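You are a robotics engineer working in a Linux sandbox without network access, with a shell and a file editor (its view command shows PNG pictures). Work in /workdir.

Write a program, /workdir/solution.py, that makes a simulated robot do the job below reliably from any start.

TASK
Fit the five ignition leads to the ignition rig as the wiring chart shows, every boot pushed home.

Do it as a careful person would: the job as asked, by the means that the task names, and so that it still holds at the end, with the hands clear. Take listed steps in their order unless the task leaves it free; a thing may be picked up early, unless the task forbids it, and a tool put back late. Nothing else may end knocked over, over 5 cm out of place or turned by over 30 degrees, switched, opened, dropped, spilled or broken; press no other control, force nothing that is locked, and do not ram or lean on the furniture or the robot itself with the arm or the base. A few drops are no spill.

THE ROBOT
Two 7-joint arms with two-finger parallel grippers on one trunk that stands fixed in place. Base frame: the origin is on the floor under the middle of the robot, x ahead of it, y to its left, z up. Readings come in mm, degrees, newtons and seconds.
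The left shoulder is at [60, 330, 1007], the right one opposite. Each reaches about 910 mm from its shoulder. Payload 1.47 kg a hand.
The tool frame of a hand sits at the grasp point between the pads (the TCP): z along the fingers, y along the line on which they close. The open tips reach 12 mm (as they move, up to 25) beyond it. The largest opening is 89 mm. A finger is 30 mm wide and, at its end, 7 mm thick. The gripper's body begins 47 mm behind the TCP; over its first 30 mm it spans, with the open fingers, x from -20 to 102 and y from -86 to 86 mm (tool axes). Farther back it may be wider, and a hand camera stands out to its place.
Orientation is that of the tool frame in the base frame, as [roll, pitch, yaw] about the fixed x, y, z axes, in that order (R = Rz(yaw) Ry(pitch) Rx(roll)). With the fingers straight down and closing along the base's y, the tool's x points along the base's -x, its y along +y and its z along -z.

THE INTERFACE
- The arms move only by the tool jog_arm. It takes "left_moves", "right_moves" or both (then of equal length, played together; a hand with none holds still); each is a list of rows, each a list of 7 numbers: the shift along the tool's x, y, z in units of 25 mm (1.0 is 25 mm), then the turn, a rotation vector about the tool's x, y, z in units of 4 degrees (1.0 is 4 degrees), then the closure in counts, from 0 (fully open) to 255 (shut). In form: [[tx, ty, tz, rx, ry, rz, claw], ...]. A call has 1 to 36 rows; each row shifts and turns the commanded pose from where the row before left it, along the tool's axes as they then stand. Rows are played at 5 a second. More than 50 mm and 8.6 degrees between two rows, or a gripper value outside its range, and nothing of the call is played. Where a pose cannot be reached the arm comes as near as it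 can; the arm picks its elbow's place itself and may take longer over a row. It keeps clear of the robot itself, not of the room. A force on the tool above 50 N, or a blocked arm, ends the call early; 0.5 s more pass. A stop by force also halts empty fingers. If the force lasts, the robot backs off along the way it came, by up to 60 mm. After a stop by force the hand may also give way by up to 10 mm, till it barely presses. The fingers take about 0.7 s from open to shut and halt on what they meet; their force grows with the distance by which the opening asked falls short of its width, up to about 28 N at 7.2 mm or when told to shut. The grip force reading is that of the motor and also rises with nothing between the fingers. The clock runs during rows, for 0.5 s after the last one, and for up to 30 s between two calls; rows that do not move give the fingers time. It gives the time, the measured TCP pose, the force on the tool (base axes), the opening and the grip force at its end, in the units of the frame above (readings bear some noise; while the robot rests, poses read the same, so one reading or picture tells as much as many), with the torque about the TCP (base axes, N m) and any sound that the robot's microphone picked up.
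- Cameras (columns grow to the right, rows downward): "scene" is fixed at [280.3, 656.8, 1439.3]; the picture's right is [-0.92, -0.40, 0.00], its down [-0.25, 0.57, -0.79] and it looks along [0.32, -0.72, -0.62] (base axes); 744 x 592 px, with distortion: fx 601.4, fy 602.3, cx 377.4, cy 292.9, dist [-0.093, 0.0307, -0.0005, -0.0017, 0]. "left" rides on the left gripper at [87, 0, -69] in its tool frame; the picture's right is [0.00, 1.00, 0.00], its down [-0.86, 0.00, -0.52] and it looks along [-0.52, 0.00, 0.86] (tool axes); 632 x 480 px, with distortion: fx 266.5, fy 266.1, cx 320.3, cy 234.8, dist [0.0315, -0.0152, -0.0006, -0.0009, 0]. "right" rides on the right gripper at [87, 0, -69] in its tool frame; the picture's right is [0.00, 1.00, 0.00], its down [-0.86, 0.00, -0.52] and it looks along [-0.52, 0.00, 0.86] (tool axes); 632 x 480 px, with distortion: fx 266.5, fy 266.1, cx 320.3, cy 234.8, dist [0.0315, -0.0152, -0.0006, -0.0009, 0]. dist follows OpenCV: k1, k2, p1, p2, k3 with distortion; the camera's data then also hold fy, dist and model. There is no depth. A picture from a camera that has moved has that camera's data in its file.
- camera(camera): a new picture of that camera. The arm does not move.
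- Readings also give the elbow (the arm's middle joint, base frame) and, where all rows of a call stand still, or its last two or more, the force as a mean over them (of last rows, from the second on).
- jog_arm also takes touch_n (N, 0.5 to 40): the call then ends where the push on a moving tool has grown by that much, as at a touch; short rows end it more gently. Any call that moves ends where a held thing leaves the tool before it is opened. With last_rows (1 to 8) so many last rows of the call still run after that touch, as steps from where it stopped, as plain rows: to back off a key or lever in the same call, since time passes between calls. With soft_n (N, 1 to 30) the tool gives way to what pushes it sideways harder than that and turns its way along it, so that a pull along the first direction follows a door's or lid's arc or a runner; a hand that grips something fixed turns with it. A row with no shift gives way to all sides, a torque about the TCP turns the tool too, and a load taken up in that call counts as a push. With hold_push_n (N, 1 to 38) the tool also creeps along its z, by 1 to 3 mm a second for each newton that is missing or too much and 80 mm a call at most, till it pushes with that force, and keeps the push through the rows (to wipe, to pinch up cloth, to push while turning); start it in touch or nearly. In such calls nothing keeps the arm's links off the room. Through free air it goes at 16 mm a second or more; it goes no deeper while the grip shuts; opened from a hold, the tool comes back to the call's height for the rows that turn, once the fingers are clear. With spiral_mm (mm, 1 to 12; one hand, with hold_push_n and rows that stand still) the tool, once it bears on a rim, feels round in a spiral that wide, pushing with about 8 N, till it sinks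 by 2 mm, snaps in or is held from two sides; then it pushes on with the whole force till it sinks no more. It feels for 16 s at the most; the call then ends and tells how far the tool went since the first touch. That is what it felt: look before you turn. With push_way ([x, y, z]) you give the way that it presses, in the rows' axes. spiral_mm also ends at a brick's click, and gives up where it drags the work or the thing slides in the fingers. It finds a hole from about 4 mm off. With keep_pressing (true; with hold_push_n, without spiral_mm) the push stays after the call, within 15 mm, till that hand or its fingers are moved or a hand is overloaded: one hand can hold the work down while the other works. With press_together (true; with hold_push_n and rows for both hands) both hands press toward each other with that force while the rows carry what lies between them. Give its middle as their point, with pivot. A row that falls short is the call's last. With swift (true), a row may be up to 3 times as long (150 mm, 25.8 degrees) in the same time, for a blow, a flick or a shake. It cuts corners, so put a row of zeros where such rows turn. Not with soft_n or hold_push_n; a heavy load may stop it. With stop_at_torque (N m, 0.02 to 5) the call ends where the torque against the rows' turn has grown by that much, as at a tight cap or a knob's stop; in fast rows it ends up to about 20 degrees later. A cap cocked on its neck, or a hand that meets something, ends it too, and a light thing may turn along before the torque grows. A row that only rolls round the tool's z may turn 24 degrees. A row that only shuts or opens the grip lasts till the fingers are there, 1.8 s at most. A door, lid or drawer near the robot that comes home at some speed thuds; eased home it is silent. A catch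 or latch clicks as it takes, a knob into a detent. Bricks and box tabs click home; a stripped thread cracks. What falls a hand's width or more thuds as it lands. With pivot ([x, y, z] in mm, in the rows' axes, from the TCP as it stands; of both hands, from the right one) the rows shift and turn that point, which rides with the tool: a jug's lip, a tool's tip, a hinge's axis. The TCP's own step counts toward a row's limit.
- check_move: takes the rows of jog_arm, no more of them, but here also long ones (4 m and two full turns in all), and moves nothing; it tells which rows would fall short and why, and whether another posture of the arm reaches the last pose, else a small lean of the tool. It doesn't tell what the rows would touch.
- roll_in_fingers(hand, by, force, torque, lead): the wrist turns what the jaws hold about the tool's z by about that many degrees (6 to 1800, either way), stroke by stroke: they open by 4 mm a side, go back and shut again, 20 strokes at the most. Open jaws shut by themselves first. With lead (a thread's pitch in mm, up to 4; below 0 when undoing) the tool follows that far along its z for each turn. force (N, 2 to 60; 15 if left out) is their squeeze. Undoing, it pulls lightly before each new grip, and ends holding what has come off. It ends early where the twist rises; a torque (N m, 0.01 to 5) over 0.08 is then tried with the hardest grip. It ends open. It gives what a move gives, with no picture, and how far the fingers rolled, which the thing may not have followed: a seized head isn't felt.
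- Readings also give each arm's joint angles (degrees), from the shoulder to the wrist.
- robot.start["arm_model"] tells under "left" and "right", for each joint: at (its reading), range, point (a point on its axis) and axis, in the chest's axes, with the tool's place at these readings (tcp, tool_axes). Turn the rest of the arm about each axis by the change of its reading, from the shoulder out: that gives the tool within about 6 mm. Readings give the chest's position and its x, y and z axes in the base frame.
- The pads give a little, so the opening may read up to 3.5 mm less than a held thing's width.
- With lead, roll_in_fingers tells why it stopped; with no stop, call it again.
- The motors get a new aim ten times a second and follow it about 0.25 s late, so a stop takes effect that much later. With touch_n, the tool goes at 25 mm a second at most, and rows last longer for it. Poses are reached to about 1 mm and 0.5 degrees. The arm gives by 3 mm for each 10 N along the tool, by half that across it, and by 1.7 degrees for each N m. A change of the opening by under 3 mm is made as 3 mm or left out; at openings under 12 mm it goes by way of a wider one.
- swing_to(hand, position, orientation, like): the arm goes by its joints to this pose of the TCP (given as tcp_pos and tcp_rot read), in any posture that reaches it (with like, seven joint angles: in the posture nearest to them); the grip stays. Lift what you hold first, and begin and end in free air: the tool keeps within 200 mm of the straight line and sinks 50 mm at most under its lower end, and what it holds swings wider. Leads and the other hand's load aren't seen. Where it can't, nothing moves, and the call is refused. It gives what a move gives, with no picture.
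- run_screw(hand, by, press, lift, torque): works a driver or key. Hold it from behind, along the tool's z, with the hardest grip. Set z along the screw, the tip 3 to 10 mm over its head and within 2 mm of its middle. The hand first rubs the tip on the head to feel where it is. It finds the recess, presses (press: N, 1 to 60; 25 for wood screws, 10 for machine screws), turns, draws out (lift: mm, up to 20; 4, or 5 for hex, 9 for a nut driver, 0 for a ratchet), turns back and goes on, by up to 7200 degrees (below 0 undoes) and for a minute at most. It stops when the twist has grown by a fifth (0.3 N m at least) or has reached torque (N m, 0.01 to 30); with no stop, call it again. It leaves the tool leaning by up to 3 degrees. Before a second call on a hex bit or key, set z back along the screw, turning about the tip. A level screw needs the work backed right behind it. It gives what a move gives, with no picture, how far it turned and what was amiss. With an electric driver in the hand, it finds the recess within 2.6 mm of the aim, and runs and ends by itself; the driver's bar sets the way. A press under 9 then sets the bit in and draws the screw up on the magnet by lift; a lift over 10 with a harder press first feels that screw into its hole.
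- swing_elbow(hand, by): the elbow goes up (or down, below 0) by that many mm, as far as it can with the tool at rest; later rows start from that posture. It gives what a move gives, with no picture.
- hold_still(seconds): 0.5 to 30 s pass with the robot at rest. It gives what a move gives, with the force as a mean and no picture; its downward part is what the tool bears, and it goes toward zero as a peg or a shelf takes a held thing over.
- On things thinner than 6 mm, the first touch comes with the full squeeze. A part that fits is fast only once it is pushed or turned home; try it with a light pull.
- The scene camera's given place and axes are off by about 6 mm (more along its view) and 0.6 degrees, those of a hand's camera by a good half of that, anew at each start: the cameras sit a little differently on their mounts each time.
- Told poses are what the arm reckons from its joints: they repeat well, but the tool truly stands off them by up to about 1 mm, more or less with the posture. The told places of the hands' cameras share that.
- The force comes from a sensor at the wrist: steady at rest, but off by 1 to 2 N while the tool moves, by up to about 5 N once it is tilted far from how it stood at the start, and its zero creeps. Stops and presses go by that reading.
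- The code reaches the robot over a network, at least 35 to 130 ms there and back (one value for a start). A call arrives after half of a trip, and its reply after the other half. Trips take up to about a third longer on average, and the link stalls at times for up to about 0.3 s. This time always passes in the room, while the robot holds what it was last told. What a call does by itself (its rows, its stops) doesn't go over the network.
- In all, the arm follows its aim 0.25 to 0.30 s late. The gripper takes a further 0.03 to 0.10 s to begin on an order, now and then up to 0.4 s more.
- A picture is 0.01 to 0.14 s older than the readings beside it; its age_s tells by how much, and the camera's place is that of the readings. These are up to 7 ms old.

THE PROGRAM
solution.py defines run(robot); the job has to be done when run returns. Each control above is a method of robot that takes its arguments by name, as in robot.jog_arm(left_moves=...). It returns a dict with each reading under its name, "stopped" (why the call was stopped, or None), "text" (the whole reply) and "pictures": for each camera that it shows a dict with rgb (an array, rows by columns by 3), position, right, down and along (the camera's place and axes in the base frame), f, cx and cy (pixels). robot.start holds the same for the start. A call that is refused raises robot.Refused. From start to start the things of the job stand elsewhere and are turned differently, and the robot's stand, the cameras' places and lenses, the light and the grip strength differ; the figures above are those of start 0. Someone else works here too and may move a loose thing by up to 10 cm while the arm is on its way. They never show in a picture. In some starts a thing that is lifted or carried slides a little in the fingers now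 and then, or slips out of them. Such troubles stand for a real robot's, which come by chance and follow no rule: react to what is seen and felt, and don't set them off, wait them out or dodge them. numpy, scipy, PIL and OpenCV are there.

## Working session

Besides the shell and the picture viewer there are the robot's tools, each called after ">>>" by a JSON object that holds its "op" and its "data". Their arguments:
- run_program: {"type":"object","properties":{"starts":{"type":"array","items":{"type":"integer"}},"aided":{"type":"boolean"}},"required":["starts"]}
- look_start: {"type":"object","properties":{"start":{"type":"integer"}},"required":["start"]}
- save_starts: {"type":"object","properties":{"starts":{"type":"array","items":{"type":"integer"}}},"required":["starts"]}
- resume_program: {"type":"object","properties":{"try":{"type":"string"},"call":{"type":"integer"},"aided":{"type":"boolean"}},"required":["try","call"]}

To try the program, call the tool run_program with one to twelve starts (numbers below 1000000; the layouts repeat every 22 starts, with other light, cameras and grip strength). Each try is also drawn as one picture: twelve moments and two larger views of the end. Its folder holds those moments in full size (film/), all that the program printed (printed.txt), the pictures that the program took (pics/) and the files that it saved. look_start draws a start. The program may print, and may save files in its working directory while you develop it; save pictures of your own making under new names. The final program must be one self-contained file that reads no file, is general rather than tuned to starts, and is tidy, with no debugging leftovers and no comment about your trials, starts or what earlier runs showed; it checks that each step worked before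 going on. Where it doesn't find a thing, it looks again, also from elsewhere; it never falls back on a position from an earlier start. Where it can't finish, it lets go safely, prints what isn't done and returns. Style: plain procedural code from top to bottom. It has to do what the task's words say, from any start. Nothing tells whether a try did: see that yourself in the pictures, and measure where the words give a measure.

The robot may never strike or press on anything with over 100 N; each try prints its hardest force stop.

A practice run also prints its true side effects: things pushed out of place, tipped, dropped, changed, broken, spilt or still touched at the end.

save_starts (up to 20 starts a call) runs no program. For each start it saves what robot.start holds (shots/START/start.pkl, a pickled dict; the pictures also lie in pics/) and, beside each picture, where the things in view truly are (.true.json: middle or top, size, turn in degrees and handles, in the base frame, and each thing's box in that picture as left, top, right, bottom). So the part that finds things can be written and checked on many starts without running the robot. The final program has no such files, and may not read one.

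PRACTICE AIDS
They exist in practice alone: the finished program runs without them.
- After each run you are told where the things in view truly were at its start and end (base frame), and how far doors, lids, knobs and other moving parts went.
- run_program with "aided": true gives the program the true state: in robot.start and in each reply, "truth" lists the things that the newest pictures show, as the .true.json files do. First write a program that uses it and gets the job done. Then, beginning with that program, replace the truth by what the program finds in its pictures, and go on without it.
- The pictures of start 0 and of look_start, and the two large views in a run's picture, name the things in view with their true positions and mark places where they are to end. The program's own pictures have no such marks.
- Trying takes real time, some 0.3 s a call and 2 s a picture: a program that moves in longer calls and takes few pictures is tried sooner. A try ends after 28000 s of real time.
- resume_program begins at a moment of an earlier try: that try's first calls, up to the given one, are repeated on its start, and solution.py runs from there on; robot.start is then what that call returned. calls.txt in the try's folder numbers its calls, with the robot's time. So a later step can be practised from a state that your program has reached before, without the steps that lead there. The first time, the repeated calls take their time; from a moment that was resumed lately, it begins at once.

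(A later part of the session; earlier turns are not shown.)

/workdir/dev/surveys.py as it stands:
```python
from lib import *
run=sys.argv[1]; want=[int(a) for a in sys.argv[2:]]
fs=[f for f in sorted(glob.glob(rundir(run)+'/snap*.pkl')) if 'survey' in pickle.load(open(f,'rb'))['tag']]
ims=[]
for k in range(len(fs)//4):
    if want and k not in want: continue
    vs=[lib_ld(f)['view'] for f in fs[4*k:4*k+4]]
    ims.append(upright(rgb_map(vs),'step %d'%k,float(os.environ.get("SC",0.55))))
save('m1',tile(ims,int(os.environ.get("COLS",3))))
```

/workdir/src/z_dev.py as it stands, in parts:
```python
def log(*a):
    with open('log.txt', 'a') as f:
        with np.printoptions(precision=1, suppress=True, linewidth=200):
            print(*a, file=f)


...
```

```bash
cd /workdir && grep -E "STEP|LEAD|CHOICE|SHIFT|SETBACK|INSERT|TAUT" runs/017_start83/log.txt | cut -c1-170 | head -150
```

```text
STEP red 4 C 0 t 63.9
   LEAD red bur 38 ('l', [-100.0, 424.0], 90) ('r', [-104.0, -112.0], -96)
   LEAD red bur 4 ('l', [-88.0, 278.0], 78) ('r', [-142.0, -260.0], -90)
   LEAD red bur 0 ('l', [-242.0, 362.0], 90) ('r', [-228.0, -174.0], -90)
   LEAD red bur 0 ('l', [-34.0, 420.0], 84)
   LEAD blue bur 0 ('l', [-72.0, 94.0], 90) ('r', [-56.0, -240.0], -84)
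   CHOICE 4.9 fit [-100.  424.]
   CHOICE 2.6 fit [-88. 278.]
   CHOICE 2.3 fit [-242.  362.]
   CHOICE 1.8 shift 11.3 [-34. 420.] [-180.  440.]
   CHOICE 0.7 shift 4.8 [ -56. -240.] [-150. -460.]
   SHIFT 4.8 right blue 8.0 [ -56.  -240.   -51.2] -> [-150.  -460.   -59.2] -101 25
STEP red 4 C 0 t 127.6
   LEAD red bur 39 ('l', [-100.0, 424.0], 90) ('r', [-102.0, -110.0], -96)
   LEAD red bur 5 ('l', [-88.0, 278.0], 78) ('r', [-142.0, -260.0], -90)
   LEAD red bur 0 ('l', [-242.0, 362.0], 90) ('r', [-228.0, -174.0], -90)
   LEAD red bur 0 ('l', [-34.0, 420.0], 84)
   LEAD blue bur 0 ('l', [-90.0, -128.0], 78) ('r', [-150.0, -462.0], -102)
   CHOICE 5.7 shift 2.1 [-95.6 -58.3] [-165.9  -65.8]
   CHOICE 2.9 fit [-88. 278.]
   CHOICE 2.3 fit [-242.  362.]
   CHOICE 2.3 shift 11.3 [-34. 420.] [-170.  460.]
   TAUT 462.8 471.1 True
   INSERT C 0.0 0.0 [-0.5 -0.3 -1. ] [-2.5 -0.9  0.5]
   INSERT 4 0.0 0.0 [-0.6 -0.2 -0. ] [-0.1 -1.5 -1.9]
STEP red 3 B 0 t 245.6
   LEAD red bur 44 ('l', [-100.0, 424.0], 90) ('r', [-102.0, -108.0], -96)
   LEAD red bur 4 ('l', [-88.0, 278.0], 78) ('r', [-142.0, -260.0], -90)
   LEAD red bur 0 ('l', [-36.0, 420.0], 84)
   LEAD blue bur 0 ('l', [-90.0, -128.0], 78) ('r', [-150.0, -462.0], -102)
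   CHOICE 5.1 shift 1.0 [-102. -108.] [-190. -100.]
   CHOICE 2.6 fit [-88. 278.]
   CHOICE 1.8 shift 11.3 [-36. 420.] [-180.  440.]
   SHIFT 11.3 left red 9.0 [-36.  420.  -50.2] -> [-180.   440.   -59.2] 116 37
STEP red 3 B 0 t 305.8
   LEAD red bur 22 ('l', [-100.0, 424.0], 90) ('r', [-102.0, -110.0], -96)
   LEAD red bur 4 ('l', [-88.0, 278.0], 78) ('r', [-142.0, -260.0], -90)
   LEAD red bur 0 ('l', [-180.0, 440.0], 114)
   LEAD blue bur 0 ('l', [-90.0, -126.0], 78) ('r', [-150.0, -462.0], -102)
   CHOICE 5.9 shift 3.1 [-102. -110.] [-190. -120.]
   CHOICE 2.7 fit [-88. 278.]
   CHOICE 2.8 shift 10.9 [-180.  440.] [-210.  460.]
SETBACK a boot is no longer where it was seen
STEP red 3 B 0 t 333.4
   LEAD red bur 17 ('l', [-100.0, 424.0], 90) ('r', [-102.0, -110.0], -96)
   LEAD red bur 5 ('l', [-88.0, 278.0], 78) ('r', [-142.0, -260.0], -90)
   LEAD red bur 0 ('l', [-180.0, 440.0], 114)
   LEAD blue bur 0 ('l', [-90.0, -126.0], 78) ('r', [-150.0, -462.0], -102)
   CHOICE 5.9 shift 3.1 [-102. -110.] [-200. -100.]
   CHOICE 4.0 shift 3.4 [-88. 278.] [-200.  280.]
   CHOICE 2.7 shift 10.9 [-180.  440.] [-210.  460.]
   SHIFT 10.9 left red 9.0 [-180.   440.   -50.2] -> [-210.   460.   -59.2] 118 -13
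STEP red 3 B 0 t 388.4
   LEAD red bur 53 ('l', [-100.0, 424.0], 90) ('r', [-102.0, -110.0], -96)
   LEAD red bur 11 ('l', [-88.0, 278.0], 78) ('r', [-142.0, -260.0], -90)
   LEAD red bur 0 ('l', [-218.0, 458.0], 120)
   LEAD blue bur 0 ('l', [-90.0, -128.0], 78) ('r', [-150.0, -462.0], -102)
   CHOICE 6.4 shift 3.0 [-102. -110.] [-190. -120.]
   CHOICE 6.5 shift 3.4 [-88. 278.] [-200.  280.]
   CHOICE 3.7 shift 12.0 [-218.  458.] [-210.  450.]
   SHIFT 12.0 left red 9.0 [-218.   458.   -50.2] -> [-210.   450.   -59.2] 116 -20
STEP red 3 B 0 t 437.5
   LEAD red bur 44 ('l', [-100.0, 424.0], 90) ('r', [-102.0, -110.0], -96)
   LEAD red bur 12 ('l', [-88.0, 278.0], 78) ('r', [-142.0, -260.0], -90)
   LEAD red bur 0 ('l', [-210.0, 452.0], 114)
   LEAD blue bur 0 ('l', [-90.0, -126.0], 78) ('r', [-150.0, -460.0], -102)
   CHOICE 6.9 shift 3.1 [-102. -110.] [-190. -100.]
   CHOICE 7.3 shift 3.3 [-88. 278.] [-200.  280.]
   CHOICE 4.2 shift 12.0 [-210.  452.] [-210.  450.]
   SHIFT 12.0 left red 9.0 [-210.   452.   -50.2] -> [-210.   450.   -59.2] 115 -21
STEP red 3 B 0 t 488.3
   LEAD red bur 45 ('l', [-100.0, 424.0], 90) ('r', [-102.0, -110.0], -96)
   LEAD red bur 10 ('l', [-88.0, 278.0], 78) ('r', [-142.0, -260.0], -90)
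   LEAD red bur 0 ('l', [-212.0, 454.0], 114)
   LEAD blue bur 0 ('l', [-90.0, -126.0], 78) ('r', [-150.0, -462.0], -102)
   CHOICE 7.4 shift 3.1 [-102. -110.] [-190. -100.]
   CHOICE 7.0 shift 3.3 [-88. 278.] [-200.  280.]
   CHOICE 4.7 shift 12.0 [-212.  454.] [-210.  450.]
   SHIFT 12.0 left red 9.0 [-212.   454.   -50.2] -> [-210.   450.   -59.2] 115 -21
STEP red 3 B 0 t 538.8
   LEAD red bur 45 ('l', [-100.0, 424.0], 90) ('r', [-102.0, -110.0], -96)
   LEAD red bur 12 ('l', [-88.0, 278.0], 78) ('r', [-142.0, -260.0], -90)
   LEAD red bur 0 ('l', [-210.0, 452.0], 114)
   LEAD blue bur 0 ('l', [-90.0, -126.0], 78) ('r', [-150.0, -462.0], -102)
   CHOICE 7.9 shift 3.1 [-102. -110.] [-190. -100.]
   CHOICE 8.3 shift 3.3 [-88. 278.] [-200.  280.]
   CHOICE 5.2 shift 12.0 [-210.  452.] [-210.  450.]
   SHIFT 12.0 left red 9.0 [-210.   452.   -50.2] -> [-210.   450.   -59.2] 115 -21
STEP red 3 B 0 t 590.5
   LEAD red bur 52 ('l', [-100.0, 424.0], 90) ('r', [-102.0, -110.0], -96)
   LEAD red bur 10 ('l', [-90.0, 278.0], 78) ('r', [-142.0, -260.0], -90)
   LEAD red bur 1 ('l', [-210.0, 452.0], 114)
   LEAD blue bur 0 ('l', [-90.0, -126.0], 78) ('r', [-150.0, -462.0], -102)
   CHOICE 8.4 shift 3.1 [-102. -110.] [-190. -120.]
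   CHOICE 8.2 shift 3.3 [-90. 278.] [-200.  280.]
   CHOICE 5.9 shift 12.0 [-210.  452.] [-210.  450.]
   SHIFT 12.0 left red 9.0 [-210.   452.   -50.2] -> [-210.   450.   -59.2] 115 -21
STEP red 3 B 0 t 640.5
   LEAD red bur 48 ('l', [-100.0, 424.0], 90) ('r', [-102.0, -110.0], -96)
   LEAD red bur 9 ('l', [-90.0, 278.0], 78) ('r', [-142.0, -260.0], -90)
   LEAD red bur 0 ('l', [-212.0, 452.0], 114)
   LEAD blue bur 0 ('l', [-90.0, -128.0], 78) ('r', [-150.0, -462.0], -102)
   CHOICE 8.9 shift 3.1 [-102. -110.] [-190. -110.]
   CHOICE 8.4 shift 3.3 [-90. 278.] [-200.  280.]
   CHOICE 6.2 shift 12.0 [-212.  452.] [-210.  450.]
   SHIFT 12.0 left red 9.0 [-212.   452.   -50.2] -> [-210.   450.   -59.2] 115 -21
STEP red 3 B 0 t 691.8
   LEAD red bur 47 ('l', [-100.0, 424.0], 90) ('r', [-102.0, -110.0], -96)
   LEAD red bur 9 ('l', [-90.0, 278.0], 78) ('r', [-142.0, -260.0], -90)
   LEAD red bur 0 ('l', [-212.0, 452.0], 114)
   LEAD blue bur 0 ('l', [-90.0, -126.0], 78) ('r', [-150.0, -462.0], -102)
   CHOICE 9.4 shift 3.1 [-102. -110.] [-190. -100.]
   CHOICE 8.7 shift 3.3 [-90. 278.] [-200.  280.]
   CHOICE 6.7 shift 12.0 [-212.  452.] [-210.  450.]
   SHIFT 12.0 left red 9.0 [-212.   452.   -50.2] -> [-210.   450.   -59.2] 115 -21
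STEP red 3 B 0 t 742.7
   LEAD red bur 51 ('l', [-100.0, 424.0], 90) ('r', [-102.0, -110.0], -96)
   LEAD red bur 9 ('l', [-90.0, 278.0], 78) ('r', [-142.0, -260.0], -90)
   LEAD red bur 0 ('l', [-212.0, 452.0], 114)
   LEAD blue bur 0 ('l', [-90.0, -126.0], 78) ('r', [-150.0, -462.0], -102)
   CHOICE 9.9 shift 3.1 [-102. -110.] [-190. -120.]
   CHOICE 9.4 shift 3.3 [-90. 278.] [-200.  280.]
   CHOICE 7.2 shift 12.0 [-212.  452.] [-210.  450.]
   SHIFT 12.0 left red 9.0 [-212.   452.   -50.2] -> [-210.   450.   -59.2] 115 -21
STEP red 3 B 0 t 793.3
   LEAD red bur 50 ('l', [-100.0, 424.0], 90) ('r', [-104.0, -114.0], -96)
   LEAD red bur 11 ('l', [-90.0, 278.0], 78) ('r', [-142.0, -260.0], -90)
   LEAD red bur 0 ('l', [-210.0, 452.0], 114)
   LEAD blue bur 0 ('l', [-90.0, -126.0], 78) ('r', [-150.0, -462.0], -102)
   CHOICE 10.4 shift 3.5 [-100.  424.] [-80. 450.]
   CHOICE 10.4 shift 3.3 [-90. 278.] [-200.  280.]
   CHOICE 7.7 shift 12.0 [-210.  452.] [-210.  450.]
   SHIFT 12.0 left red 9.0 [-210.   452.   -50.2] -> [-210.   450.   -59.2] 115 -21
STEP red 3 B 0 t 844.3
   LEAD red bur 51 ('l', [-100.0, 424.0], 90) ('r', [-102.0, -110.0], -96)
   LEAD red bur 10 ('l', [-90.0, 278.0], 78) ('r', [-142.0, -260.0], -90)
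   LEAD red bur 0 ('l', [-210.0, 452.0], 114)
   LEAD blue bur 0 ('l', [-90.0, -128.0], 78) ('r', [-150.0, -462.0], -102)
   CHOICE 10.9 shift 3.1 [-102. -110.] [-190. -120.]
   CHOICE 10.7 shift 3.3 [-90. 278.] [-200.  280.]
   CHOICE 8.2 shift 12.0 [-210.  452.] [-210.  450.]
   SHIFT 12.0 left red 9.0 [-210.   452.   -50.2] -> [-210.   450.   -59.2] 115 -21
STEP red 3 B 0 t 894.8
   LEAD red bur 59 ('l', [-100.0, 424.0], 90) ('r', [-102.0, -110.0], -96)
   LEAD red bur 12 ('l', [-90.0, 278.0], 78) ('r', [-142.0, -260.0], -90)
   LEAD red bur 3 ('l', [-210.0, 452.0], 114)
   LEAD blue bur 0 ('l', [-90.0, -126.0], 78) ('r', [-150.0, -462.0], -102)
   CHOICE 11.4 shift 3.1 [-102. -110.] [-210. -110.]
   CHOICE 11.7 shift 3.3 [-90. 278.] [-200.  280.]
   CHOICE 9.7 shift 12.0 [-210.  452.] [-210.  450.]
```

```bash
cd /workdir/dev && SC=1.0 COLS=1 python surveys.py 017_start83 0 2 && ls ../runs/017_start83 | head -20; ls ../shots/17 ../shots/17/pics; cat ../shots/17/pics/*scene*.true.json | head -c 2500
```

```text
calls.txt
film
film.png
log.txt
pics
printed.txt
snap001.pkl
snap002.pkl
snap003.pkl
snap004.pkl
snap005.pkl
snap006.pkl
snap007.pkl
snap008.pkl
snap009.pkl
snap010.pkl
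snap011.pkl
snap012.pkl
snap013.pkl
snap014.pkl
../shots/17:
pics
start.pkl

../shots/17/pics:
000_left.json
000_left.png
000_left.true.json
000_right.json
000_right.png
000_right.true.json
000_scene.json
000_scene.png
000_scene.true.json
{"time_s": 0.0, "things": [{"name": "plug lead", "centre": [438.0, 24.0, 744.0], "corners": [[441.0, -211.0, 747.0], [429.0, 259.0, 748.0], [429.0, 259.0, 748.0], [441.0, -211.0, 747.0]], "top_z": 748.0, "box": [392, 272, 485, 461]}, {"name": "long boot", "centre": [428.0, 298.0, 748.0], "size": [18.0, 18.0, 66.0], "yaw": 1.0, "tilt": 90, "foot_top_z": [737.0, 760.0], "box": [368, 460, 396, 508]}, {"name": "short boot", "centre": [441.0, -240.0, 747.0], "size": [16.0, 16.0, 45.0], "yaw": 1.0, "tilt": 90, "foot_top_z": [737.0, 758.0], "box": [480, 257, 492, 275]}, {"name": "plug lead", "centre": [541.0, -61.0, 744.0], "corners": [[571.0, 172.0, 753.0], [571.0, 172.0, 753.0], [526.0, -295.0, 747.0], [526.0, -295.0, 747.0]], "top_z": 753.0, "box": [331, 239, 456, 386]}, {"name": "long boot", "centre": [578.0, 210.0, 755.0], "size": [18.0, 18.0, 66.0], "yaw": -6.0, "tilt": 93, "foot_top_z": [742.0, 769.0], "box": [297, 382, 333, 416]}, {"name": "short boot", "centre": [526.0, -324.0, 747.0], "size": [16.0, 16.0, 45.0], "yaw": -1.0, "tilt": 90, "foot_top_z": [737.0, 758.0], "box": [453, 227, 465, 241]}, {"name": "plug lead", "centre": [638.0, 89.0, 771.0], "corners": [[702.0, -127.0, 814.0], [631.0, 317.0, 748.0], [631.0, 317.0, 748.0], [702.0, -127.0, 814.0]], "top_z": 814.0, "box": [244, 234, 344, 445]}, {"name": "long boot", "centre": [635.0, 356.0, 748.0], "size": [18.0, 18.0, 66.0], "yaw": 174.0, "tilt": 90, "foot_top_z": [737.0, 760.0], "box": [206, 441, 248, 484]}, {"name": "short boot", "centre": [714.0, -153.0, 814.0], "size": [16.0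, 16.0, 45.0], "yaw": 25.0, "tilt": 90, "foot_top_z": [803.0, 825.0], "box": [337, 220, 346, 235]}, {"name": "plug lead", "centre": [579.0, 86.0, 744.0], "corners": [[569.0, -148.0, 747.0], [570.0, 320.0, 748.0], [570.0, 320.0, 748.0], [569.0, -148.0, 747.0]], "top_z": 748.0, "box": [279, 273, 410, 460]}, {"name": "long boot", "centre": [571.0, 359.0, 748.0], "size": [18.0, 18.0, 66.0], "yaw": -2.0, "tilt": 90, "foot_top_z": [737.0, 760.0], "box": [246, 457, 284, 505]}, {"name": "short boot", "centre": [565.0, -176.0, 747.0], "size": [16.0, 16.0, 45.0], "yaw": -9.0, "tilt": 90, "foot_top_z": [737.0, 758.0]}, {"name": "coil lead", "centre": [603.0, -137.0, 744.0], "corners": [[610.0, -277.0, 747.0], [597.0, 3.0, 748.0], [597.0, 3.0, 748.0], [610.0, -277.0, 747.0]], "top_z": 748.0, "box": [362, 265, 397, 317]}, {"name": "short boot", "centre": [597.0, 31.0, 748.0], "size": [16.0, 16.0, 45.0], "yaw": 3.0, "tilt": 91, "foot_top_
```

View /workdir/v/m1.png

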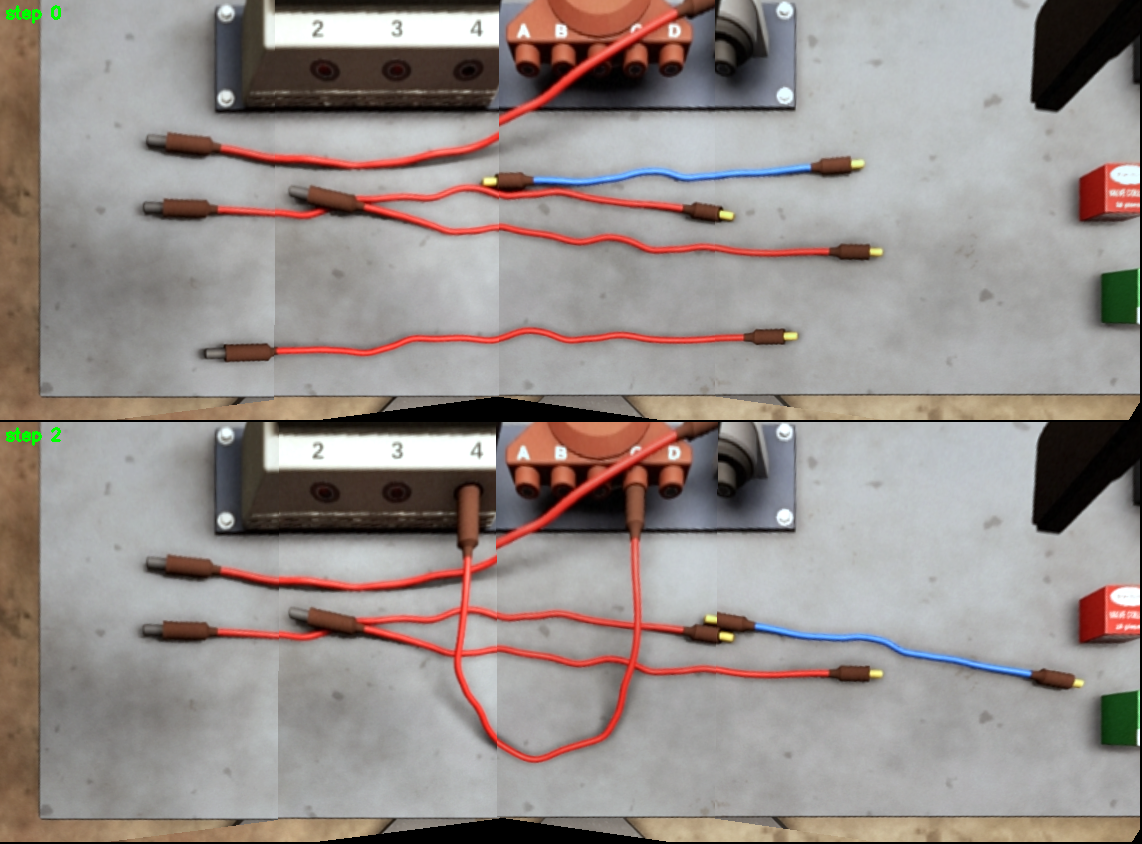

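```bash
cd /workdir && grep -nE "^STEP|SETBACK|GRASP|INSERT| L \[" runs/017_start78/log.txt | sed -E 's/ F \[[^]]*\]//g; s/ R \[.*//' | cut -c1-150 | awk 'NR>30' | grep -vE "push_home" | head -150
```

```text
167:   INSERT 4 0.0 0.0 [ 0.3  0.4 -0.6] [ 1.2 -0.8 -3. ]
168:  #105 165.4 set_opening L [-23.5 145.2  19.6] [ 0.5  2.2 -0.3] w 21.6 J [ -25   46   50   94  -42   58 -141]  
169:  #106 166.8 withdraw L [-24.2 145.3  47.8] [ 0.5  2.3 -0.4] w 21.6 J [ -26   45   53   93  -40   61 -141]  
170:  #107 169.4 withdraw L [-124.8  440.3  191.4] [ 8.  -7.9  0.2] w 88.4 J [ -69   24   64   95  -22   82 -173]  
171:  #108 170.3 swing L [-124.7  440.6  190. ] [ 8.  -8.   0.2] w 88.4 J [ -66   22   59   95  -19   82 -175]  
172:  #109 171.1 withdraw L [-123.7  440.8  191.3] [ 8.  -7.8 -0.2] w 88.4 J [ -66   22   59   95  -19   82 -175]  
173:  #110 171.8 swing L [-124.4  440.1  190.2] [ 8.  -7.8 -0.2] w 88.4 J [ -66   22   59   96  -19   81 -175]  
175:  #112 174.8 survey L [-124.4  221.1  189.7] [ 8.1 -8.   0.2] w 88.4 J [ -48   19   64  100  -14   79 -152]  
177:  #114 177.3 survey L [-124.1  440.9  190.7] [ 8.1 -8.   0. ] w 88.4 J [ -65   22   58   95  -19   82 -175]  
184:STEP red 3 B 0 t 181.9
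192:  #120 193.6 aim_at_boot L [-171.   402.6   84. ] [89.9 -8.  26. ] w 88.4 J [-47  29  39  98 -13  86 -91]  
194:  #122 198.1 hover L [-236.4  412.5   29. ] [90.1  0.1  0.3] w 88.4 J [ -60   -1   43  144    1   37 -108]  
197:   GRASP left 9.0 along -11.0 turn 0.0 lean 0.0 roll 0.0 depth 6.5
198:  #124 202.2 close_on L [-234.6  413.6   -4.3] [90.1 -0.1 -0.3] w 25.2 J [ -59    6   41  145   -8   31 -102]  
199:  #125 205.2 close_on L [-234.6  413.2  -31.4] [90.1 -0.3  0.2] w 25.2 J [-60  13  41 144 -17  28 -95]  
200:  #126 206.4 set_opening L [-234.6  413.1  -31.5] [90.1  0.1  0.5] w 11.5 J [-60  13  40 144 -18  28 -94]  
206:   GRASP right 8.0 along -10.0 turn 0.0 lean 0.0 roll 0.0 depth 6.5
210:  #134 221.8 fit_red L [-234.1  411.6  -10.8] [90.1  0.1  0.4] w 11.5 J [-62   8  44 144 -12  31 -99]
211:  #135 224.8 goes_taut L [-235.9  423.6  -12.4] [90.1 -0.   0.5] w 11.5 J [ -63    9   42  144  -12   31 -100] row 12 (left hand): the force on th
213:  #136 226.8 fit_red L [-235.4  393.7   65. ] [90.1  0.1  0.4] w 11.5 J [ -60   -9   45  142    8   44 -111]
214:  #137 230.0 fit_red
220:SETBACK socket B is out of reach with this grip
221:  #141 235.5 carry_to L [-133.1  362.6   62.6] [45.4 -0.  -0.2] w 11.5 J [ -56   15   49  123  -16   48 -132]  
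222:  #142 238.0 carry_to L [-160.3  333.2   62.1] [75.   0.2  0. ] w 11.5 J [ -52    8   48  130   -8   45 -104]  
223:  #143 242.4 carry_to L [-153.1  358.7  -13.1] [74.9 -0.2 -0.2] w 11.5 J [-48  21  39 130 -22  36 -97]  
224:  #144 244.2 lay_down L [-153.3  358.8  -31.3] [74.9 -0.3 -0.2] w 11.5 J [-46  24  37 130 -25  34 -95]  
225:  #145 245.4 set_opening L [-153.2  358.7  -31.3] [74.9 -0.3 -0.2] w 21.2 J [-46  24  37 130 -25  34 -95]  
232:  #152 266.0 withdraw L [-153.4  359.    -3.4] [74.9 -0.3 -0.2] w 21.2 J [-49  19  40 130 -20  37 -99]  
233:  #153 267.6 withdraw L [-153.5  359.2   60.2] [74.9 -0.2 -0.2] w 21.2 J [ -53   10   46  128   -9   46 -106]  
234:  #154 270.5 withdraw L [-123.5  439.6  190.4] [ 7.8 -8.2 -0.1] w 88.8 J [ -64   22   58   95  -19   82 -175]  
235:  #155 271.3 swing L [-124.1  440.9  190.4] [ 7.9 -8.3 -0.1] w 88.8 J [ -64   22   58   95  -19   82 -175]  
240:  #160 281.4 survey L [-123.8  220.4  190.1] [ 7.9 -7.8  0.1] w 88.8 J [ -47   19   63  100  -14   79 -153]  
242:  #162 283.7 survey L [-125.2  440.9  190.5] [ 7.9 -7.8  0.1] w 88.8 J [ -64   21   57   96  -18   81 -176]  
249:STEP red 3 B 0 t 288.4
258:  #168 299.9 aim_at_boot L [-137.   307.1   84.5] [84.2 -8.1 26.1] w 88.8 J [-36  34  42  92 -14  88 -85]  
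260:  #170 304.3 hover L [-201.5  325.3   27.7] [84.1  0.1  0. ] w 88.8 J [-53   4  48 140  -5  37 -97]  
263:   GRASP left 9.0 along -11.0 turn 0.0 lean 0.0 roll 0.0 depth 6.5
264:  #172 308.1 close_on L [-200.4  324.8   -3.5] [81.8  0.1  0.1] w 24.8 J [-50  10  45 141 -14  33 -92]  
265:  #173 311.1 close_on L [-201.3  324.7  -31.2] [81.8 -0.2 -0.3] w 24.8 J [-47  16  41 141 -21  28 -88]  
266:  #174 312.3 set_opening L [-201.4  324.7  -31.2] [81.8 -0.2 -0.3] w 11.5 J [-47  16  41 141 -21  28 -88]  
272:   GRASP right 8.0 along -10.0 turn 0.0 lean 0.0 roll 0.0 depth 6.5
276:  #182 329.9 fit_red L [-201.6  323.   -11.1] [81.8 -0.2 -0.2] w 11.5 J [-50  11  44 141 -15  31 -92]
277:  #183 332.8 goes_taut L [-201.2  333.4  -11.8] [81.8 -0.3 -0.3] w 11.5 J [-51  12  44 141 -15  31 -93] row 12 (left hand): the force on the tool 
279:  #184 334.8 fit_red L [-200.5  303.3   64. ] [81.8 -0.2 -0.3] w 11.5 J [ -50   -4   49  139    4   44 -103]
280:  #185 338.6 fit_red
307:   INSERT B 0.0 0.0 [-0.2  0.  -0.5] [-2.5  0.2 -1.5]
311:  #203 361.8 line_up L [-55.8 205.4  63.8] [-0.  -0.1  0. ] w 11.5 J [ -33   34   50  102  -30   58 -151]  
312:  #204 365.0 line_up L [-54.5 204.8  18.8] [ 0.1 -0.1 -0.1] w 16.4 J [ -31   38   47  104  -34   54 -149]  
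316:  #206 366.9 insert L [-47.9 204.6  18.8] [-0.4 -0.  -0.1] w 16.4 J [ -30   39   46  102  -34   54 -150]  
343:   INSERT 3 0.0 0.0 [ 0.1  0.3 -0.5] [-0.2 -0.3 -3.6]
344:  #220 380.3 set_opening L [-23.  205.3  18.8] [-0.1  0.9  0.1] w 21.2 J [ -27   42   45   96  -35   56 -150]  
345:  #221 381.7 withdraw L [-23.8 204.4  46.9] [-0.2  0.9  0.1] w 21.2 J [ -28   40   46   95  -33   59 -151]  
346:  #222 384.3 withdraw L [-123.9  442.4  190.5] [ 8.  -8.  -0.2] w 88.4 J [ -65   22   58   95  -19   82 -175]  
347:  #223 385.1 swing L [-124.1  441.   190.6] [ 8.  -8.  -0.2] w 88.4 J [ -65   22   58   95  -19   82 -175]  
348:  #224 385.9 withdraw L [-124.1  441.   190.6] [ 8.  -8.  -0.2] w 88.4 J [ -65   22   58   95  -19   82 -175]  
349:  #225 386.6 swing L [-124.1  441.   190.6] [ 8.  -8.  -0.2] w 88.4 J [ -65   22   58   95  -19   82 -175]  
351:  #227 389.6 survey L [-124.4  220.9  190. ] [ 8.  -8.   0.2] w 88.4 J [ -48   19   63  100  -14   79 -153]  
353:  #229 391.9 survey L [-124.1  439.9  190.5] [ 8.  -8.   0.1] w 88.4 J [ -64   21   57   95  -18   82 -176]  
360:STEP red 2 D 0 t 396.5
374:   GRASP right 8.0 along -10.0 turn 0.0 lean 0.0 roll 0.0 depth 6.5
384:  #248 435.5 withdraw L [-124.   441.3  190.6] [ 8.  -8.   0.1] w 88.4 J [ -64   22   57   95  -18   82 -176]  
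385:  #249 436.2 swing L [-124.   441.3  190.7] [ 8.  -8.   0.1] w 88.4 J [ -64   22   57   95  -18   82 -176]  
389:  #253 444.3 survey L [-123.3  220.1  191.4] [ 8.  -7.9 -0.1] w 88.4 J [ -48   19   64  100  -14   79 -153]  
391:  #255 446.7 survey L [-125.   441.6  190.3] [ 8.  -8.1  0. ] w 88.4 J [ -65   22   58   95  -19   82 -175]  
398:STEP red 2 D 0 t 451.5
404:  #261 460.6 aim_at_boot L [-222.6  282.9   83.7] [ 66.   -7.9 -25.9] w 88.4 J [ -62  -30   56  153   68   48 -172]  
406:  #263 464.0 hover L [-158.2  265.5   29. ] [65.9 -0.1 -0.2] w 88.4 J [-105  -31  106  129   41   50 -140]  
409:   GRASP left 9.0 along -11.0 turn 0.0 lean 0.0 roll -7.0 depth 5.5
410:  #265 467.7 close_on L [-164.7  267.1   -3.3] [66.1 -0.1 -7.1] w 25.2 J [-108  -28  112  136   52   37 -149]  
411:  #266 470.7 close_on L [-162.2  265.9  -26.2] [66.  -0.1 -7. ] w 25.2 J [-113  -31  118  135   56   35 -152] row 11 (left hand): the force on the
412:SETBACK a finger came down on something
413:  #267 472.1 withdraw L [-166.   267.3    1.4] [66.  -0.1 -7. ] w 25.2 J [-106  -28  110  136   50   37 -148]  
414:  #268 473.7 withdraw L [-165.8  267.3   60.5] [66.1 -0.1 -7.1] w 25.2 J [ -91  -24   92  135   40   44 -140]  
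415:  #269 476.3 withdraw L [-132.9  400.4  161.2] [21.6 -6.3 -1. ] w 88.8 J [-174   -9  160  106    5   71 -175]  ['left hand out of reach, approache
416:  #270 479.2 swing L [-124.5  440.5  190.5] [ 8.2 -8.1  0. ] w 88.8 J [ -65   22   58   95  -18   82 -175]  
418:  #272 482.2 survey L [-124.6  220.5  190.7] [ 7.7 -7.8 -0.2] w 88.8 J [ -48   18   64  100  -14   79 -153]  
420:  #274 484.6 survey L [-124.7  440.8  191.2] [ 8.1 -8.   0.2] w 88.8 J [ -64   21   58   95  -18   82 -175]  
427:STEP red 2 D 0 t 489.4
434:  #280 499.9 aim_at_boot L [-223.2  282.4   84.5] [ 66.   -7.9 -25.9] w 88.8 J [ -62  -30   56  153   68   48 -172]  
436:  #282 503.2 hover L [-158.5  265.8   27.9] [65.7 -0.4 -0.1] w 88.8 J [-105  -31  106  129   41   50 -141]  
439:   GRASP left 9.0 along -11.0 turn 0.0 lean 0.0 roll 0.0 depth 6.5
440:  #284 507.2 close_on L [-159.9  266.    -3.3] [66.3  0.2  0. ] w 24.8 J [-110  -34  112  130   46   46 -142]  
441:  #285 510.1 close_on L [-158.9  265.4  -31.3] [66.3  0.2  0. ] w 24.8 J [-114  -37  118  129   50   44 -145]  
442:  #286 511.3 set_opening L [-158.7  265.4  -31.3] [66.3 -0.2  0.3] w 11.5 J [-114  -37  118  129   50   44 -145]  
443:  #287 514.5 carry_to L [-159.   265.1   23. ] [66.3 -0.2  0.3] w 11.5 J [-106  -32  107  129   41   50 -140]  
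444:  #288 518.1 carry_to L [-219.6  266.3   22.8] [91.7  0.2 -0.1] w 11.5 J [ -86  -33   91  141   46   49 -118]  
445:  #289 520.7 carry_to L [-219.3  279.1  -13.4] [91.3 -0.1 -0.1] w 11.5 J [ -97  -32  102  142   50   43 -123]  
446:  #290 522.5 lay_down L [-219.1  279.1  -31.1] [91.3 -0.2 -0.1] w 11.5 J [-102  -33  108  142   54   40 -125]  
447:  #291 523.6 set_opening L [-219.1  279.1  -31.1] [91.3 -0.2 -0.1] w 21.2 J [-102  -33  108  142   54   40 -125]  
448:  #292 525.0 withdraw L [-219.3  279.1   -3.5] [91.3 -0.2 -0.1] w 21.2 J [ -94  -32   99  142   49   44 -122]  
449:  #293 526.6 withdraw L [-219.9  279.4   61.1] [91.4 -0.1 -0.2] w 21.2 J [ -80  -33   80  140   42   54 -118]  
450:  #294 530.3 withdraw L [-124.   440.9  189.3] [ 7.9 -8.  -0.2] w 88.8 J [ -71   27   68   95  -24   83 -172]  
451:  #295 531.3 swing L [-124.6  441.3  190.5] [ 8.  -7.9 -0.2] w 88.8 J [ -65   22   58   95  -18   82 -176]  
453:  #297 534.3 survey L [-123.5  220.3  189.9] [ 7.9 -8.   0.2] w 88.8 J [ -47   19   63  100  -14   79 -153]  
455:  #299 536.6 survey L [-125.   441.3  190.5] [ 8.1 -8.1 -0.1] w 88.8 J [ -64   22   57   95  -18   82 -176]  
462:STEP red 2 D 0 t 541.2
468:  #305 551.0 aim_at_boot L [-154.8  269.4   83.8] [89.9 -8.1 26.3] w 88.8 J [-37  31  44  99 -10  84 -78]  
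470:  #307 555.3 hover L [-219.7  281.3   29.1] [90.   0.4 -0.2] w 88.8 J [-48  -2  50 144   2  36 -90]  
473:   GRASP left 9.0 along -11.0 turn 0.0 lean 0.0 roll 0.0 depth 6.5
474:  #309 559.4 close_on L [-219.4  279.    -4.3] [91.4 -0.3  0. ] w 24.8 J [-47   6  48 145  -9  31 -80]  
475:  #310 562.4 close_on L [-219.1  278.8  -30.9] [91.8 -0.3  0. ] w 24.8 J [-44  12  43 145 -18  27 -73]  
476:  #311 563.8 set_opening L [-219.1  278.9  -30.9] [91.8 -0.3  0. ] w 11.5 J [-44  12  43 145 -18  27 -73]  
482:   GRASP right 8.0 along -10.0 turn 0.0 lean 0.0 roll 0.0 depth 6.5
486:  #319 581.0 fit_red L [-219.1  277.3  -11. ] [91.8 -0.2  0. ] w 11.5 J [-46   8  47 145 -11  30 -78]
487:  #320 583.8 goes_taut L [-219.7  287.6  -11.2] [91.8 -0.3  0. ] w 11.5 J [-47   8  47 145 -11  30 -80] row 11 (left hand): the force on the tool 
489:  #321 585.8 fit_red L [-219.8  257.5   62.9] [91.8 -0.2  0. ] w 11.5 J [-44  -8  49 142   9  44 -90]
490:  #322 589.4 fit_red
517:   INSERT D 0.0 0.0 [ 0.7  0.2 -0.2] [-5.  -1.8 -0.2]
521:  #340 612.6 line_up L [-55.2 264.9  64.4] [0.2 0.  0. ] w 11.5 J [ -38   32   48  104  -28   57 -158]  
522:  #341 615.8 line_up L [-55.4 264.6  18.6] [-0.2  0.  -0. ] w 16.4 J [ -36   36   45  106  -32   52 -156]  
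526:  #343 617.0 line_up L [-55.5 265.   18.4] [-0.   3.1  0. ] w 16.4 J [ -37   34   45  109  -33   47 -155]  
530:  #345 618.8 insert L [-49.2 265.2  18.7] [-0.   3.1  0. ] w 16.4 J [ -37   35   45  108  -33   48 -155]  
557:   INSERT 2 0.0 0.0 [-0.3  0.1 -1.2] [-5.3 -0.7 -1.5]
558:  #359 632.2 set_opening L [-25.4 265.1  16.7] [0.2 4.  0.1] w 21.2 J [ -34   38   43  102  -34   49 -155]  
559:  #360 633.6 withdraw L [-26.1 265.1  45.9] [0.2 4.5 0.4] w 21.2 J [ -35   35   45  102  -32   51 -156]  
560:  #361 635.7 withdraw L [-124.   441.7  190.2] [ 7.9 -8.  -0.2] w 88.8 J [ -65   22   59   95  -19   82 -175]  
561:  #362 636.5 swing L [-124.6  441.   191. ] [ 7.9 -8.  -0.2] w 88.8 J [ -66   22   59   95  -19   82 -175]  
562:  #363 637.3 withdraw L [-124.   440.1  190.3] [ 7.9 -8.  -0.2] w 88.8 J [ -65   22   59   95  -19   82 -175]  
563:  #364 638.1 swing L [-124.   440.2  190.4] [ 7.9 -8.  -0.2] w 88.8 J [ -65   22   59   95  -19   82 -175]  
565:  #366 641.2 survey L [-124.1  220.9  190.1] [ 8.  -8.1  0.2] w 88.8 J [ -48   19   64  100  -14   79 -153]  
567:  #368 643.5 survey L [-124.3  440.7  190.6] [ 7.9 -8.1  0.1] w 88.8 J [ -64   21   57   95  -18   82 -176]  
574:STEP red 1 A 0 t 648.1
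584:   GRASP right 8.0 along 8.0 turn 0.0 lean 0.0 roll 0.0 depth 6.5
593:  #386 679.1 withdraw L [-124.4  440.6  190.7] [ 8.  -7.8 -0.3] w 88.8 J [ -65   21   58   96  -18   81 -176]  
594:  #387 679.9 swing L [-124.4  440.6  190.7] [ 8.  -7.8 -0.3] w 88.8 J [ -65   21   58   96  -18   81 -176]  
599:  #392 690.9 survey L [-124.3  220.7  191.1] [ 8.1 -7.9 -0.2] w 88.8 J [ -48   19   64  100  -14   79 -153]  
601:  #394 693.2 survey L [-124.1  441.9  191. ] [ 8.1 -7.9 -0.2] w 88.8 J [ -65   22   58   95  -18   82 -176]  
608:STEP red 1 A 0 t 698.3
612:  #400 707.1 aim_at_boot L [-243.8  343.2   84.2] [ 89.8  -7.8 -25.9] w 88.8 J [ -62  -38   53  159   72   43 -157]  
614:  #402 711.8 hover L [-177.2  352.3   27.9] [90.1 -0.1  0. ] w 88.8 J [-112  -30  103  132   40   48 -127]  
617:   GRASP left 9.0 along -11.0 turn 0.0 lean 0.0 roll 0.0 depth 6.5
618:  #404 715.6 close_on L [-178.9  355.7   -3.4] [88.6  0.1 -0.2] w 24.8 J [-118  -32  110  133   45   44 -132]  
619:  #405 718.5 close_on L [-177.6  354.   -31.2] [88.7 -0.2  0.3] w 24.8 J [-124  -35  117  132   49   42 -134]  
620:  #406 719.9 set_opening L [-177.7  354.   -31.3] [88.7 -0.2  0.3] w 11.5 J [-124  -35  117  132   49   42 -134]  
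626:   GRASP right 8.0 along -14.0 turn 0.0 lean 0.0 roll 0.0 depth 6.5
631:  #415 739.2 fit_red L [-177.8  351.9  -11.2] [88.7 -0.1  0.3] w 11.5 J [-120  -33  112  132   46   44 -132]
632:  #416 742.5 goes_taut L [-177.4  365.8  -11.4] [88.6 -0.2  0.3] w 11.5 J [-122  -33  113  132   46   44 -134] row 14 (left hand): the force on th
634:  #417 744.6 fit_red L [-177.3  335.4   63.4] [88.6 -0.1  0.3] w 11.5 J [-103  -27   94  131   35   53 -123]
635:  #418 748.4 fit_red
672:   INSERT A 0.0 0.0 [ 0.1  0.4 -1.1] [ 0.9  2.3 -2.5]
677:  #442 777.5 line_up L [-74.8 339.9  63.4] [11.9  0.2  0.8] w 11.5 J [-175  -20  170  110    3   50 -175]  ['left hand out of reach, approached as
678:SETBACK an arm fell short of its goal
679:  #443 778.3 carry_to L [-74.9 339.5  63.4] [11.9  0.2  0.8] w 11.5 J [-175  -20  170  110    3   50 -175]  
680:  #444 783.2 carry_to L [-140.4  414.9   61.8] [75.  -0.1  0.1] w 11.5 J [-147  -16  131  122   16   49 -132]  
681:  #445 787.4 carry_to L [-132.9  440.6  -13.7] [75.   0.2 -0.2] w 11.5 J [-155  -29  137  121   30   41 -143]  
682:  #446 789.2 lay_down L [-132.9  440.6  -30.7] [75.1  0.1 -0.2] w 11.5 J [-156  -32  139  120   33   39 -145]  
683:  #447 790.4 set_opening L [-133.   440.8  -30.7] [75.1  0.2 -0.2] w 21.6 J [-156  -32  139  121   33   39 -145]  
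684:  #448 791.8 withdraw L [-132.9  441.    -3.6] [75.1  0.1 -0.2] w 21.6 J [-154  -28  135  120   30   42 -143]  
685:  #449 793.4 withdraw L [-133.4  441.    60.7] [75.1  0.2 -0.2] w 21.2 J [-149  -20  129  119   21   50 -137]  
686:  #450 795.7 withdraw L [-126.2  439.8  155.3] [26.  -5.8  0.2] w 88.8 J [-176  -13  156  103    6   71 -175]  ['left hand out of reach, approache
```

```bash
cd /workdir && cat runs/01[67]_start*/log.txt | grep -E " aim_at_boot [LR] " | python -c "
import sys,re
rows=[]
for l in sys.stdin:
    m=re.search(r'aim_at_boot ([LR]) \[([^]]*)\] \[([^]]*)\].*J \[([^]]*)\](.*)',l)
    p=[float(x) for x in m[2].split()];a=[float(x) for x in m[3].split()];j=[int(x) for x in m[4].split()]
    rows.append((j[1],m[1],p,a,j,m[5][:60]))
rows.sort()
print(len(rows))
for r in rows[:25]: print(r)
print([r for r in rows if r[5].strip()])
"; cat runs/01[67]_start*/log.txt | grep -E "out of reach|limit" | cut -c1-230 | awk '{print $3}' | sort | uniq -c
```

```text
237
(-84, 'L', [-243.7, 391.6, 83.7], [89.8, -8.0, -26.0], [28, -84, -58, 181, -64, 56, -62], '  ')
(-74, 'L', [-234.8, 380.9, 84.2], [72.0, -8.1, -26.0], [44, -74, -59, 177, -62, 48, -67], "  ['stops so far: 1, the hardest at 51 N']")
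(-66, 'R', [-240.1, -214.8, 82.6], [-108.0, -8.1, 26.1], [35, -66, -36, 181, -58, 44, -25], '  ')
(-52, 'L', [-218.1, 342.9, 83.9], [89.6, -8.1, -25.9], [7, -52, -20, 181, -9, 25, -94], '  ')
(-51, 'L', [-226.8, 361.2, 83.9], [72.0, -8.1, -26.0], [6, -51, -10, 180, 16, 30, -124], '  ')
(-44, 'L', [-205.4, 327.9, 83.9], [90.4, -8.1, -26.0], [8, -44, 9, 178, 21, 19, -94], '  ')
(-44, 'R', [-250.3, -205.2, 82.7], [-90.1, -8.4, 26.2], [3, -44, -4, 178, 18, 20, -108], "  ['stops so far: 1']")
(-42, 'R', [-218.2, -145.6, 83.1], [-59.9, -8.3, 26.0], [6, -42, -1, 174, 34, 32, -143], "  ['stops so far: 1, the hardest at 51 N']")
(-41, 'R', [-217.9, -163.0, 82.8], [-59.8, -7.9, 25.9], [19, -41, -6, 175, 26, 26, -130], '  ')
(-41, 'R', [-189.3, -233.2, 82.8], [-84.2, -8.2, 25.8], [-14, -41, 36, 170, 60, 28, -128], '  ')
(-39, 'R', [-224.4, -102.6, 83.7], [-90.3, -8.0, 25.9], [16, -39, 25, 175, 22, 17, -72], '  ')
(-38, 'L', [-243.8, 343.2, 84.2], [89.8, -7.8, -25.9], [-62, -38, 53, 159, 72, 43, -157], '  ')
(-37, 'R', [-222.6, -97.7, 83.1], [-84.0, -8.0, 25.8], [-1, -37, 53, 166, 53, 21, -93], '  ')
(-35, 'R', [-177.1, -217.9, 83.2], [-95.9, -7.8, 26.2], [-4, -35, 6, 174, 28, 16, -109], '  ')
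(-35, 'R', [-160.9, -251.6, 83.3], [-95.7, -7.8, 25.9], [-28, -35, 37, 167, 60, 25, -129], '  ')
(-34, 'R', [-183.2, -88.3, 82.9], [-102.2, -8.1, 26.1], [-2, -34, 36, 170, 28, 15, -72], "  ['stops so far: 1, the hardest at 51 N']")
(-34, 'R', [-164.5, -96.9, 82.8], [-107.7, -8.2, 25.9], [-22, -34, 62, 161, 42, 19, -70], '  ')
(-33, 'L', [-238.0, 340.3, 83.4], [90.1, -8.2, -25.9], [-43, -33, 47, 161, 68, 32, -144], '  ')
(-33, 'L', [-167.4, 284.7, 84.4], [65.9, -8.2, -25.7], [32, -33, -33, 168, 1, 20, -116], '  ')
(-33, 'R', [-217.4, -97.1, 83.1], [-84.0, -8.1, 26.0], [2, -33, 48, 166, 46, 17, -89], '  ')
(-32, 'L', [-231.0, 345.2, 83.5], [65.8, -7.8, -26.1], [1, -32, 17, 168, 50, 26, -141], "  ['stops so far: 1']")
(-32, 'L', [-180.1, 368.4, 83.7], [53.9, -8.1, -26.3], [17, -32, -24, 166, 22, 31, -151], '  ')
(-32, 'R', [-172.7, -76.3, 82.4], [-108.3, -8.0, 25.7], [-9, -32, 44, 166, 24, 16, -60], "  ['stops so far: 1, the hardest at 51 N']")
(-31, 'L', [-218.5, 408.4, 83.5], [66.0, -8.0, -26.2], [-20, -31, 22, 164, 55, 35, -159], "  ['stops so far: 1']")
(-31, 'L', [-167.2, 373.1, 82.9], [72.0, -7.8, -26.2], [13, -31, -16, 169, 23, 21, -132], '  ')
[(-74, 'L', [-234.8, 380.9, 84.2], [72.0, -8.1, -26.0], [44, -74, -59, 177, -62, 48, -67], "  ['stops so far: 1, the hardest at 51 N']"), (-44, 'R', [-250.3, -205.2, 82.7], [-90.1, -8.4, 26.2], [3, -44, -4, 178, 18, 20, -108], "  ['stops so far: 1']"), (-42, 'R', [-218.2, -145.6, 83.1], [-59.9, -8.3, 26.0], [6, -42, -1, 174, 34, 32, -143], "  ['stops so far: 1, the hardest at 51 N']"), (-34, 'R', [-183.2, -88.3, 82.9], [-102.2, -8.1, 26.1], [-2, -34, 36, 170, 28, 15, -72], "  ['stops so far: 1, the hardest at 51 N']"), (-32, 'L', [-231.0, 345.2, 83.5], [65.8, -7.8, -26.1], [1, -32, 17, 168, 50, 26, -141], "  ['stops so far: 1']"),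 (-32, 'R', [-172.7, -76.3, 82.4], [-108.3, -8.0, 25.7], [-9, -32, 44, 166, 24, 16, -60], "  ['stops so far: 1, the hardest at 51 N']"), (-31, 'L', [-218.5, 408.4, 83.5], [66.0, -8.0, -26.2], [-20, -31, 22, 164, 55, 35, -159], "  ['stops so far: 1']"), (-28, 'R', [-160.6, -120.6, 83.2], [-96.2, -8.2, 26.0], [0, -28, 23, 169, 28, 12, -89], "  ['stops so far: 1, the hardest at 51 N']"), (-24, 'R', [-187.7, -184.2, 83.0], [-60.2, -8.1, 25.8], [28, -24, -32, 160, 21, 25, -143], "  ['stops so far: 1']"), (-18, 'L', [-172.7, 359.7, 84.2], [78.0, -7.9, -25.8], [3, -18, 12, 160, 41, 16, -126], "  ['stops so far: 1']"), (-18, 'R', [-171.7, -92.1, 83.1], [-107.9, -8.1, 26.2], [-8, -18, 30, 161, -4, 10, -48], "  ['stops so far: 1']"), (-18, 'R', [-165.0, -161.2, 82.9], [-71.9, -7.8, 25.9], [18, -18, -12, 158, 33, 18, -134], "  ['stops so far: 1']"), (-13, 'L', [-118.0, 458.7, 83.9], [53.7, -7.9, -26.0], [-7, -13, -4, 151, 40, 38, -170], "  ['stops so far: 1, the hardest at 51 N']"), (-8, 'L', [-133.4, 297.8, 84.4], [72.0, -7.8, -26.3], [-2, -8, 24, 150, 41, 14, -126], "  ['stops so far: 1']"), (-5, 'R', [-97.9, -138.3, 82.9], [-89.9, -8.2, 25.9], [24, -5, -14, 149, 18, 9, -98], "  ['stops so far: 1']"), (-4, 'R', [-189.4, -192.2, 82.9], [-114.1, -8.0, -25.8], [-4, -4, 12, 136, 23, 67, -69], "  ['stops so far: 1']"), (-3, 'R', [-184.9, -198.5, 82.6], [-113.6, -8.0, -25.9], [-3, -3, -4, 135, 15, 72, -80], "  ['stops so far: 1, the hardest at 51 N']"), (1, 'L', [-181.8, 406.9, 83.9], [90.1, -7.8, 26.0], [-7, 1, 8, 130, 9, 75, -91], "  ['stops so far: 1, the hardest at 51 N']"), (1, 'R', [-190.6, -88.3, 82.5], [-90.1, -7.8, -25.9], [7, 1, 6, 130, 14, 73, -82], "  ['stops so far: 1, the hardest at 51 N']"), (5, 'R', [-197.1, -190.4, 83.5], [-114.5, -7.6, -26.1], [34, 5, -40, 127, 19, 73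, -80], "  ['stops so far: 1']"), (6, 'R', [-195.2, -193.1, 82.6], [-114.1, -7.9, -26.4], [35, 6, -42, 126, 20, 74, -81], "  ['stops so far: 1']"), (9, 'L', [-174.7, 282.1, 83.9], [65.9, -7.9, 26.1], [13, 9, 9, 120, 6, 78, -92], "  ['stops so far: 1, the hardest at 51 N']"), (10, 'R', [-161.6, -27.8, 82.9], [-83.7, -8.3, -26.2], [14, 10, 6, 119, 14, 75, -80], "  ['stops so far: 1, the hardest at 51 N']"), (12, 'R', [-124.1, -213.8, 83.0], [-96.0, -8.0, -25.9], [-21, 12, 29, 118, 9, 74, -77], "  ['stops so far: 1']"), (15, 'L', [-180.1, 289.2, 84.3], [72.1, -8.1, 26.1], [9, 15, 10, 112, 6, 80, -90], "  ['stops so far: 1']"), (15, 'L', [-163.7, 319.3, 84.2], [83.9, -7.8, 26.0], [1, 15, 12, 112, 8, 78, -84], "  ['stops so far: 1']"), (15, 'R', [-98.1, -146.7, 81.9], [-89.9, -8.0, 25.8], [-101, 15, 103, 148, -33, 11, -62], "  ['stops so far: 1']"), (16, 'R', [-170.6, -142.9, 82.4], [-77.7, -7.7, -25.7], [43, 16, -39, 114, 14, 80, -103], "  ['stops so far: 1']"), (19, 'R', [-149.0, -82.3, 82.5], [-77.7, -8.4, -26.1], [22, 19, -9, 106, 11, 81, -93], "  ['stops so far: 1']"), (22, 'R', [-193.6, -188.8, 82.9], [-113.7, -7.9, -25.9], [-83, 22, 82, 127, -4, 70, -60], "  ['stops so far: 1']"), (46, 'R', [-249.8, -208.0, 82.6], [-90.0, -7.8, 26.0], [-164, 46, 149, 177, -25, 21, -81], "  ['stops so far: 1']"), (47, 'R', [-250.0, -193.6, 82.9], [-101.7, -7.8, 26.1], [-157, 47, 146, 176, -48, 25, -46], "  ['stops so far: 1']")]
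      1 B
      1 in
      1 insert
      1 line_up
      4 withdraw
```

```bash
cd /workdir && cat > dev/t41.py <<'EOF'
# what shifts did to the far end
import glob,re,sys,numpy as np
np.set_printoptions(precision=0,suppress=True)
for f in sorted(glob.glob('/workdir/runs/01[1467]_start*/log.txt')):
    steps=[];cur=None
    for l in open(f):
        if l.startswith('STEP'): cur=dict(leads=[],shift=None,bad=False,h=l.split()); steps.append(cur)
        elif cur is None: continue
        elif 'LEAD' in l:
            e={m[0]:np.array([float(m[1]),float(m[2])]) for m in re.findall(r"\('(\w)', \[([-\d.]+), ([-\d.]+)\]",l)}
            cur['leads'].append((l.split()[1],e))
        elif 'SHIFT' in l:
            v=re.findall(r'\[([^]]*)\]',l); cur['shift']=(l.split()[3],np.array(v[0].split(),float)[:2],np.array(v[1].split(),float)[:2],l.split()[4])
        elif 'SETBACK' in l: cur['bad']=True
    for a,b in zip(steps,steps[1:]):
        if not a['shift'] or a['bad']: continue
        col,p,q,r=a['shift']
        for c,e in a['leads']:
            if c!=col or len(e)<2: continue
            for s,o in ('lr','rl'):
                if np.linalg.norm(e[s]-p)<3:
                    span={'red':538,'blue':337}[c]
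                    pull=np.linalg.norm(q-e[o])-np.linalg.norm(e[s]-e[o])
                    cand=[(np.linalg.norm(e2[s]-q),e2) for c2,e2 in b['leads'] if c2==c and len(e2)==2]
                    if not cand: continue
                    d,e2=min(cand,key=lambda x:x[0])
                    if pull<-5: print(f[14:25],c,s,p,'->',q,'got',e2[s],'pull',round(pull),'far',e[o],'->',e2[o],'span',round(np.linalg.norm(e[s]-e[o])),round(np.linalg.norm(e2[s]-e2[o])))
EOF
python dev/t41.py
```

```text
017_start83 red l [-220.  470.] -> [-210.  460.] got [-210.  462.] pull -13 far [-56. -42.] -> [-50. -48.] span 538 535
017_start83 red l [-208.  460.] -> [-210.  450.] got [-208.  450.] pull -9 far [-50. -48.] -> [-46. -56.] span 532 531
017_start83 red l [-208.  450.] -> [-210.  440.] got [-210.  440.] pull -9 far [-46. -56.] -> [-44. -60.] span 531 527
017_start83 red l [-210.  440.] -> [-200.  430.] got [-198.  432.] pull -13 far [-44. -60.] -> [-40. -70.] span 527 526
017_start83 red l [-70. 460.] -> [-70. 450.] got [-70. 452.] pull -10 far [-104.  -78.] -> [-106.  -88.] span 539 541
```

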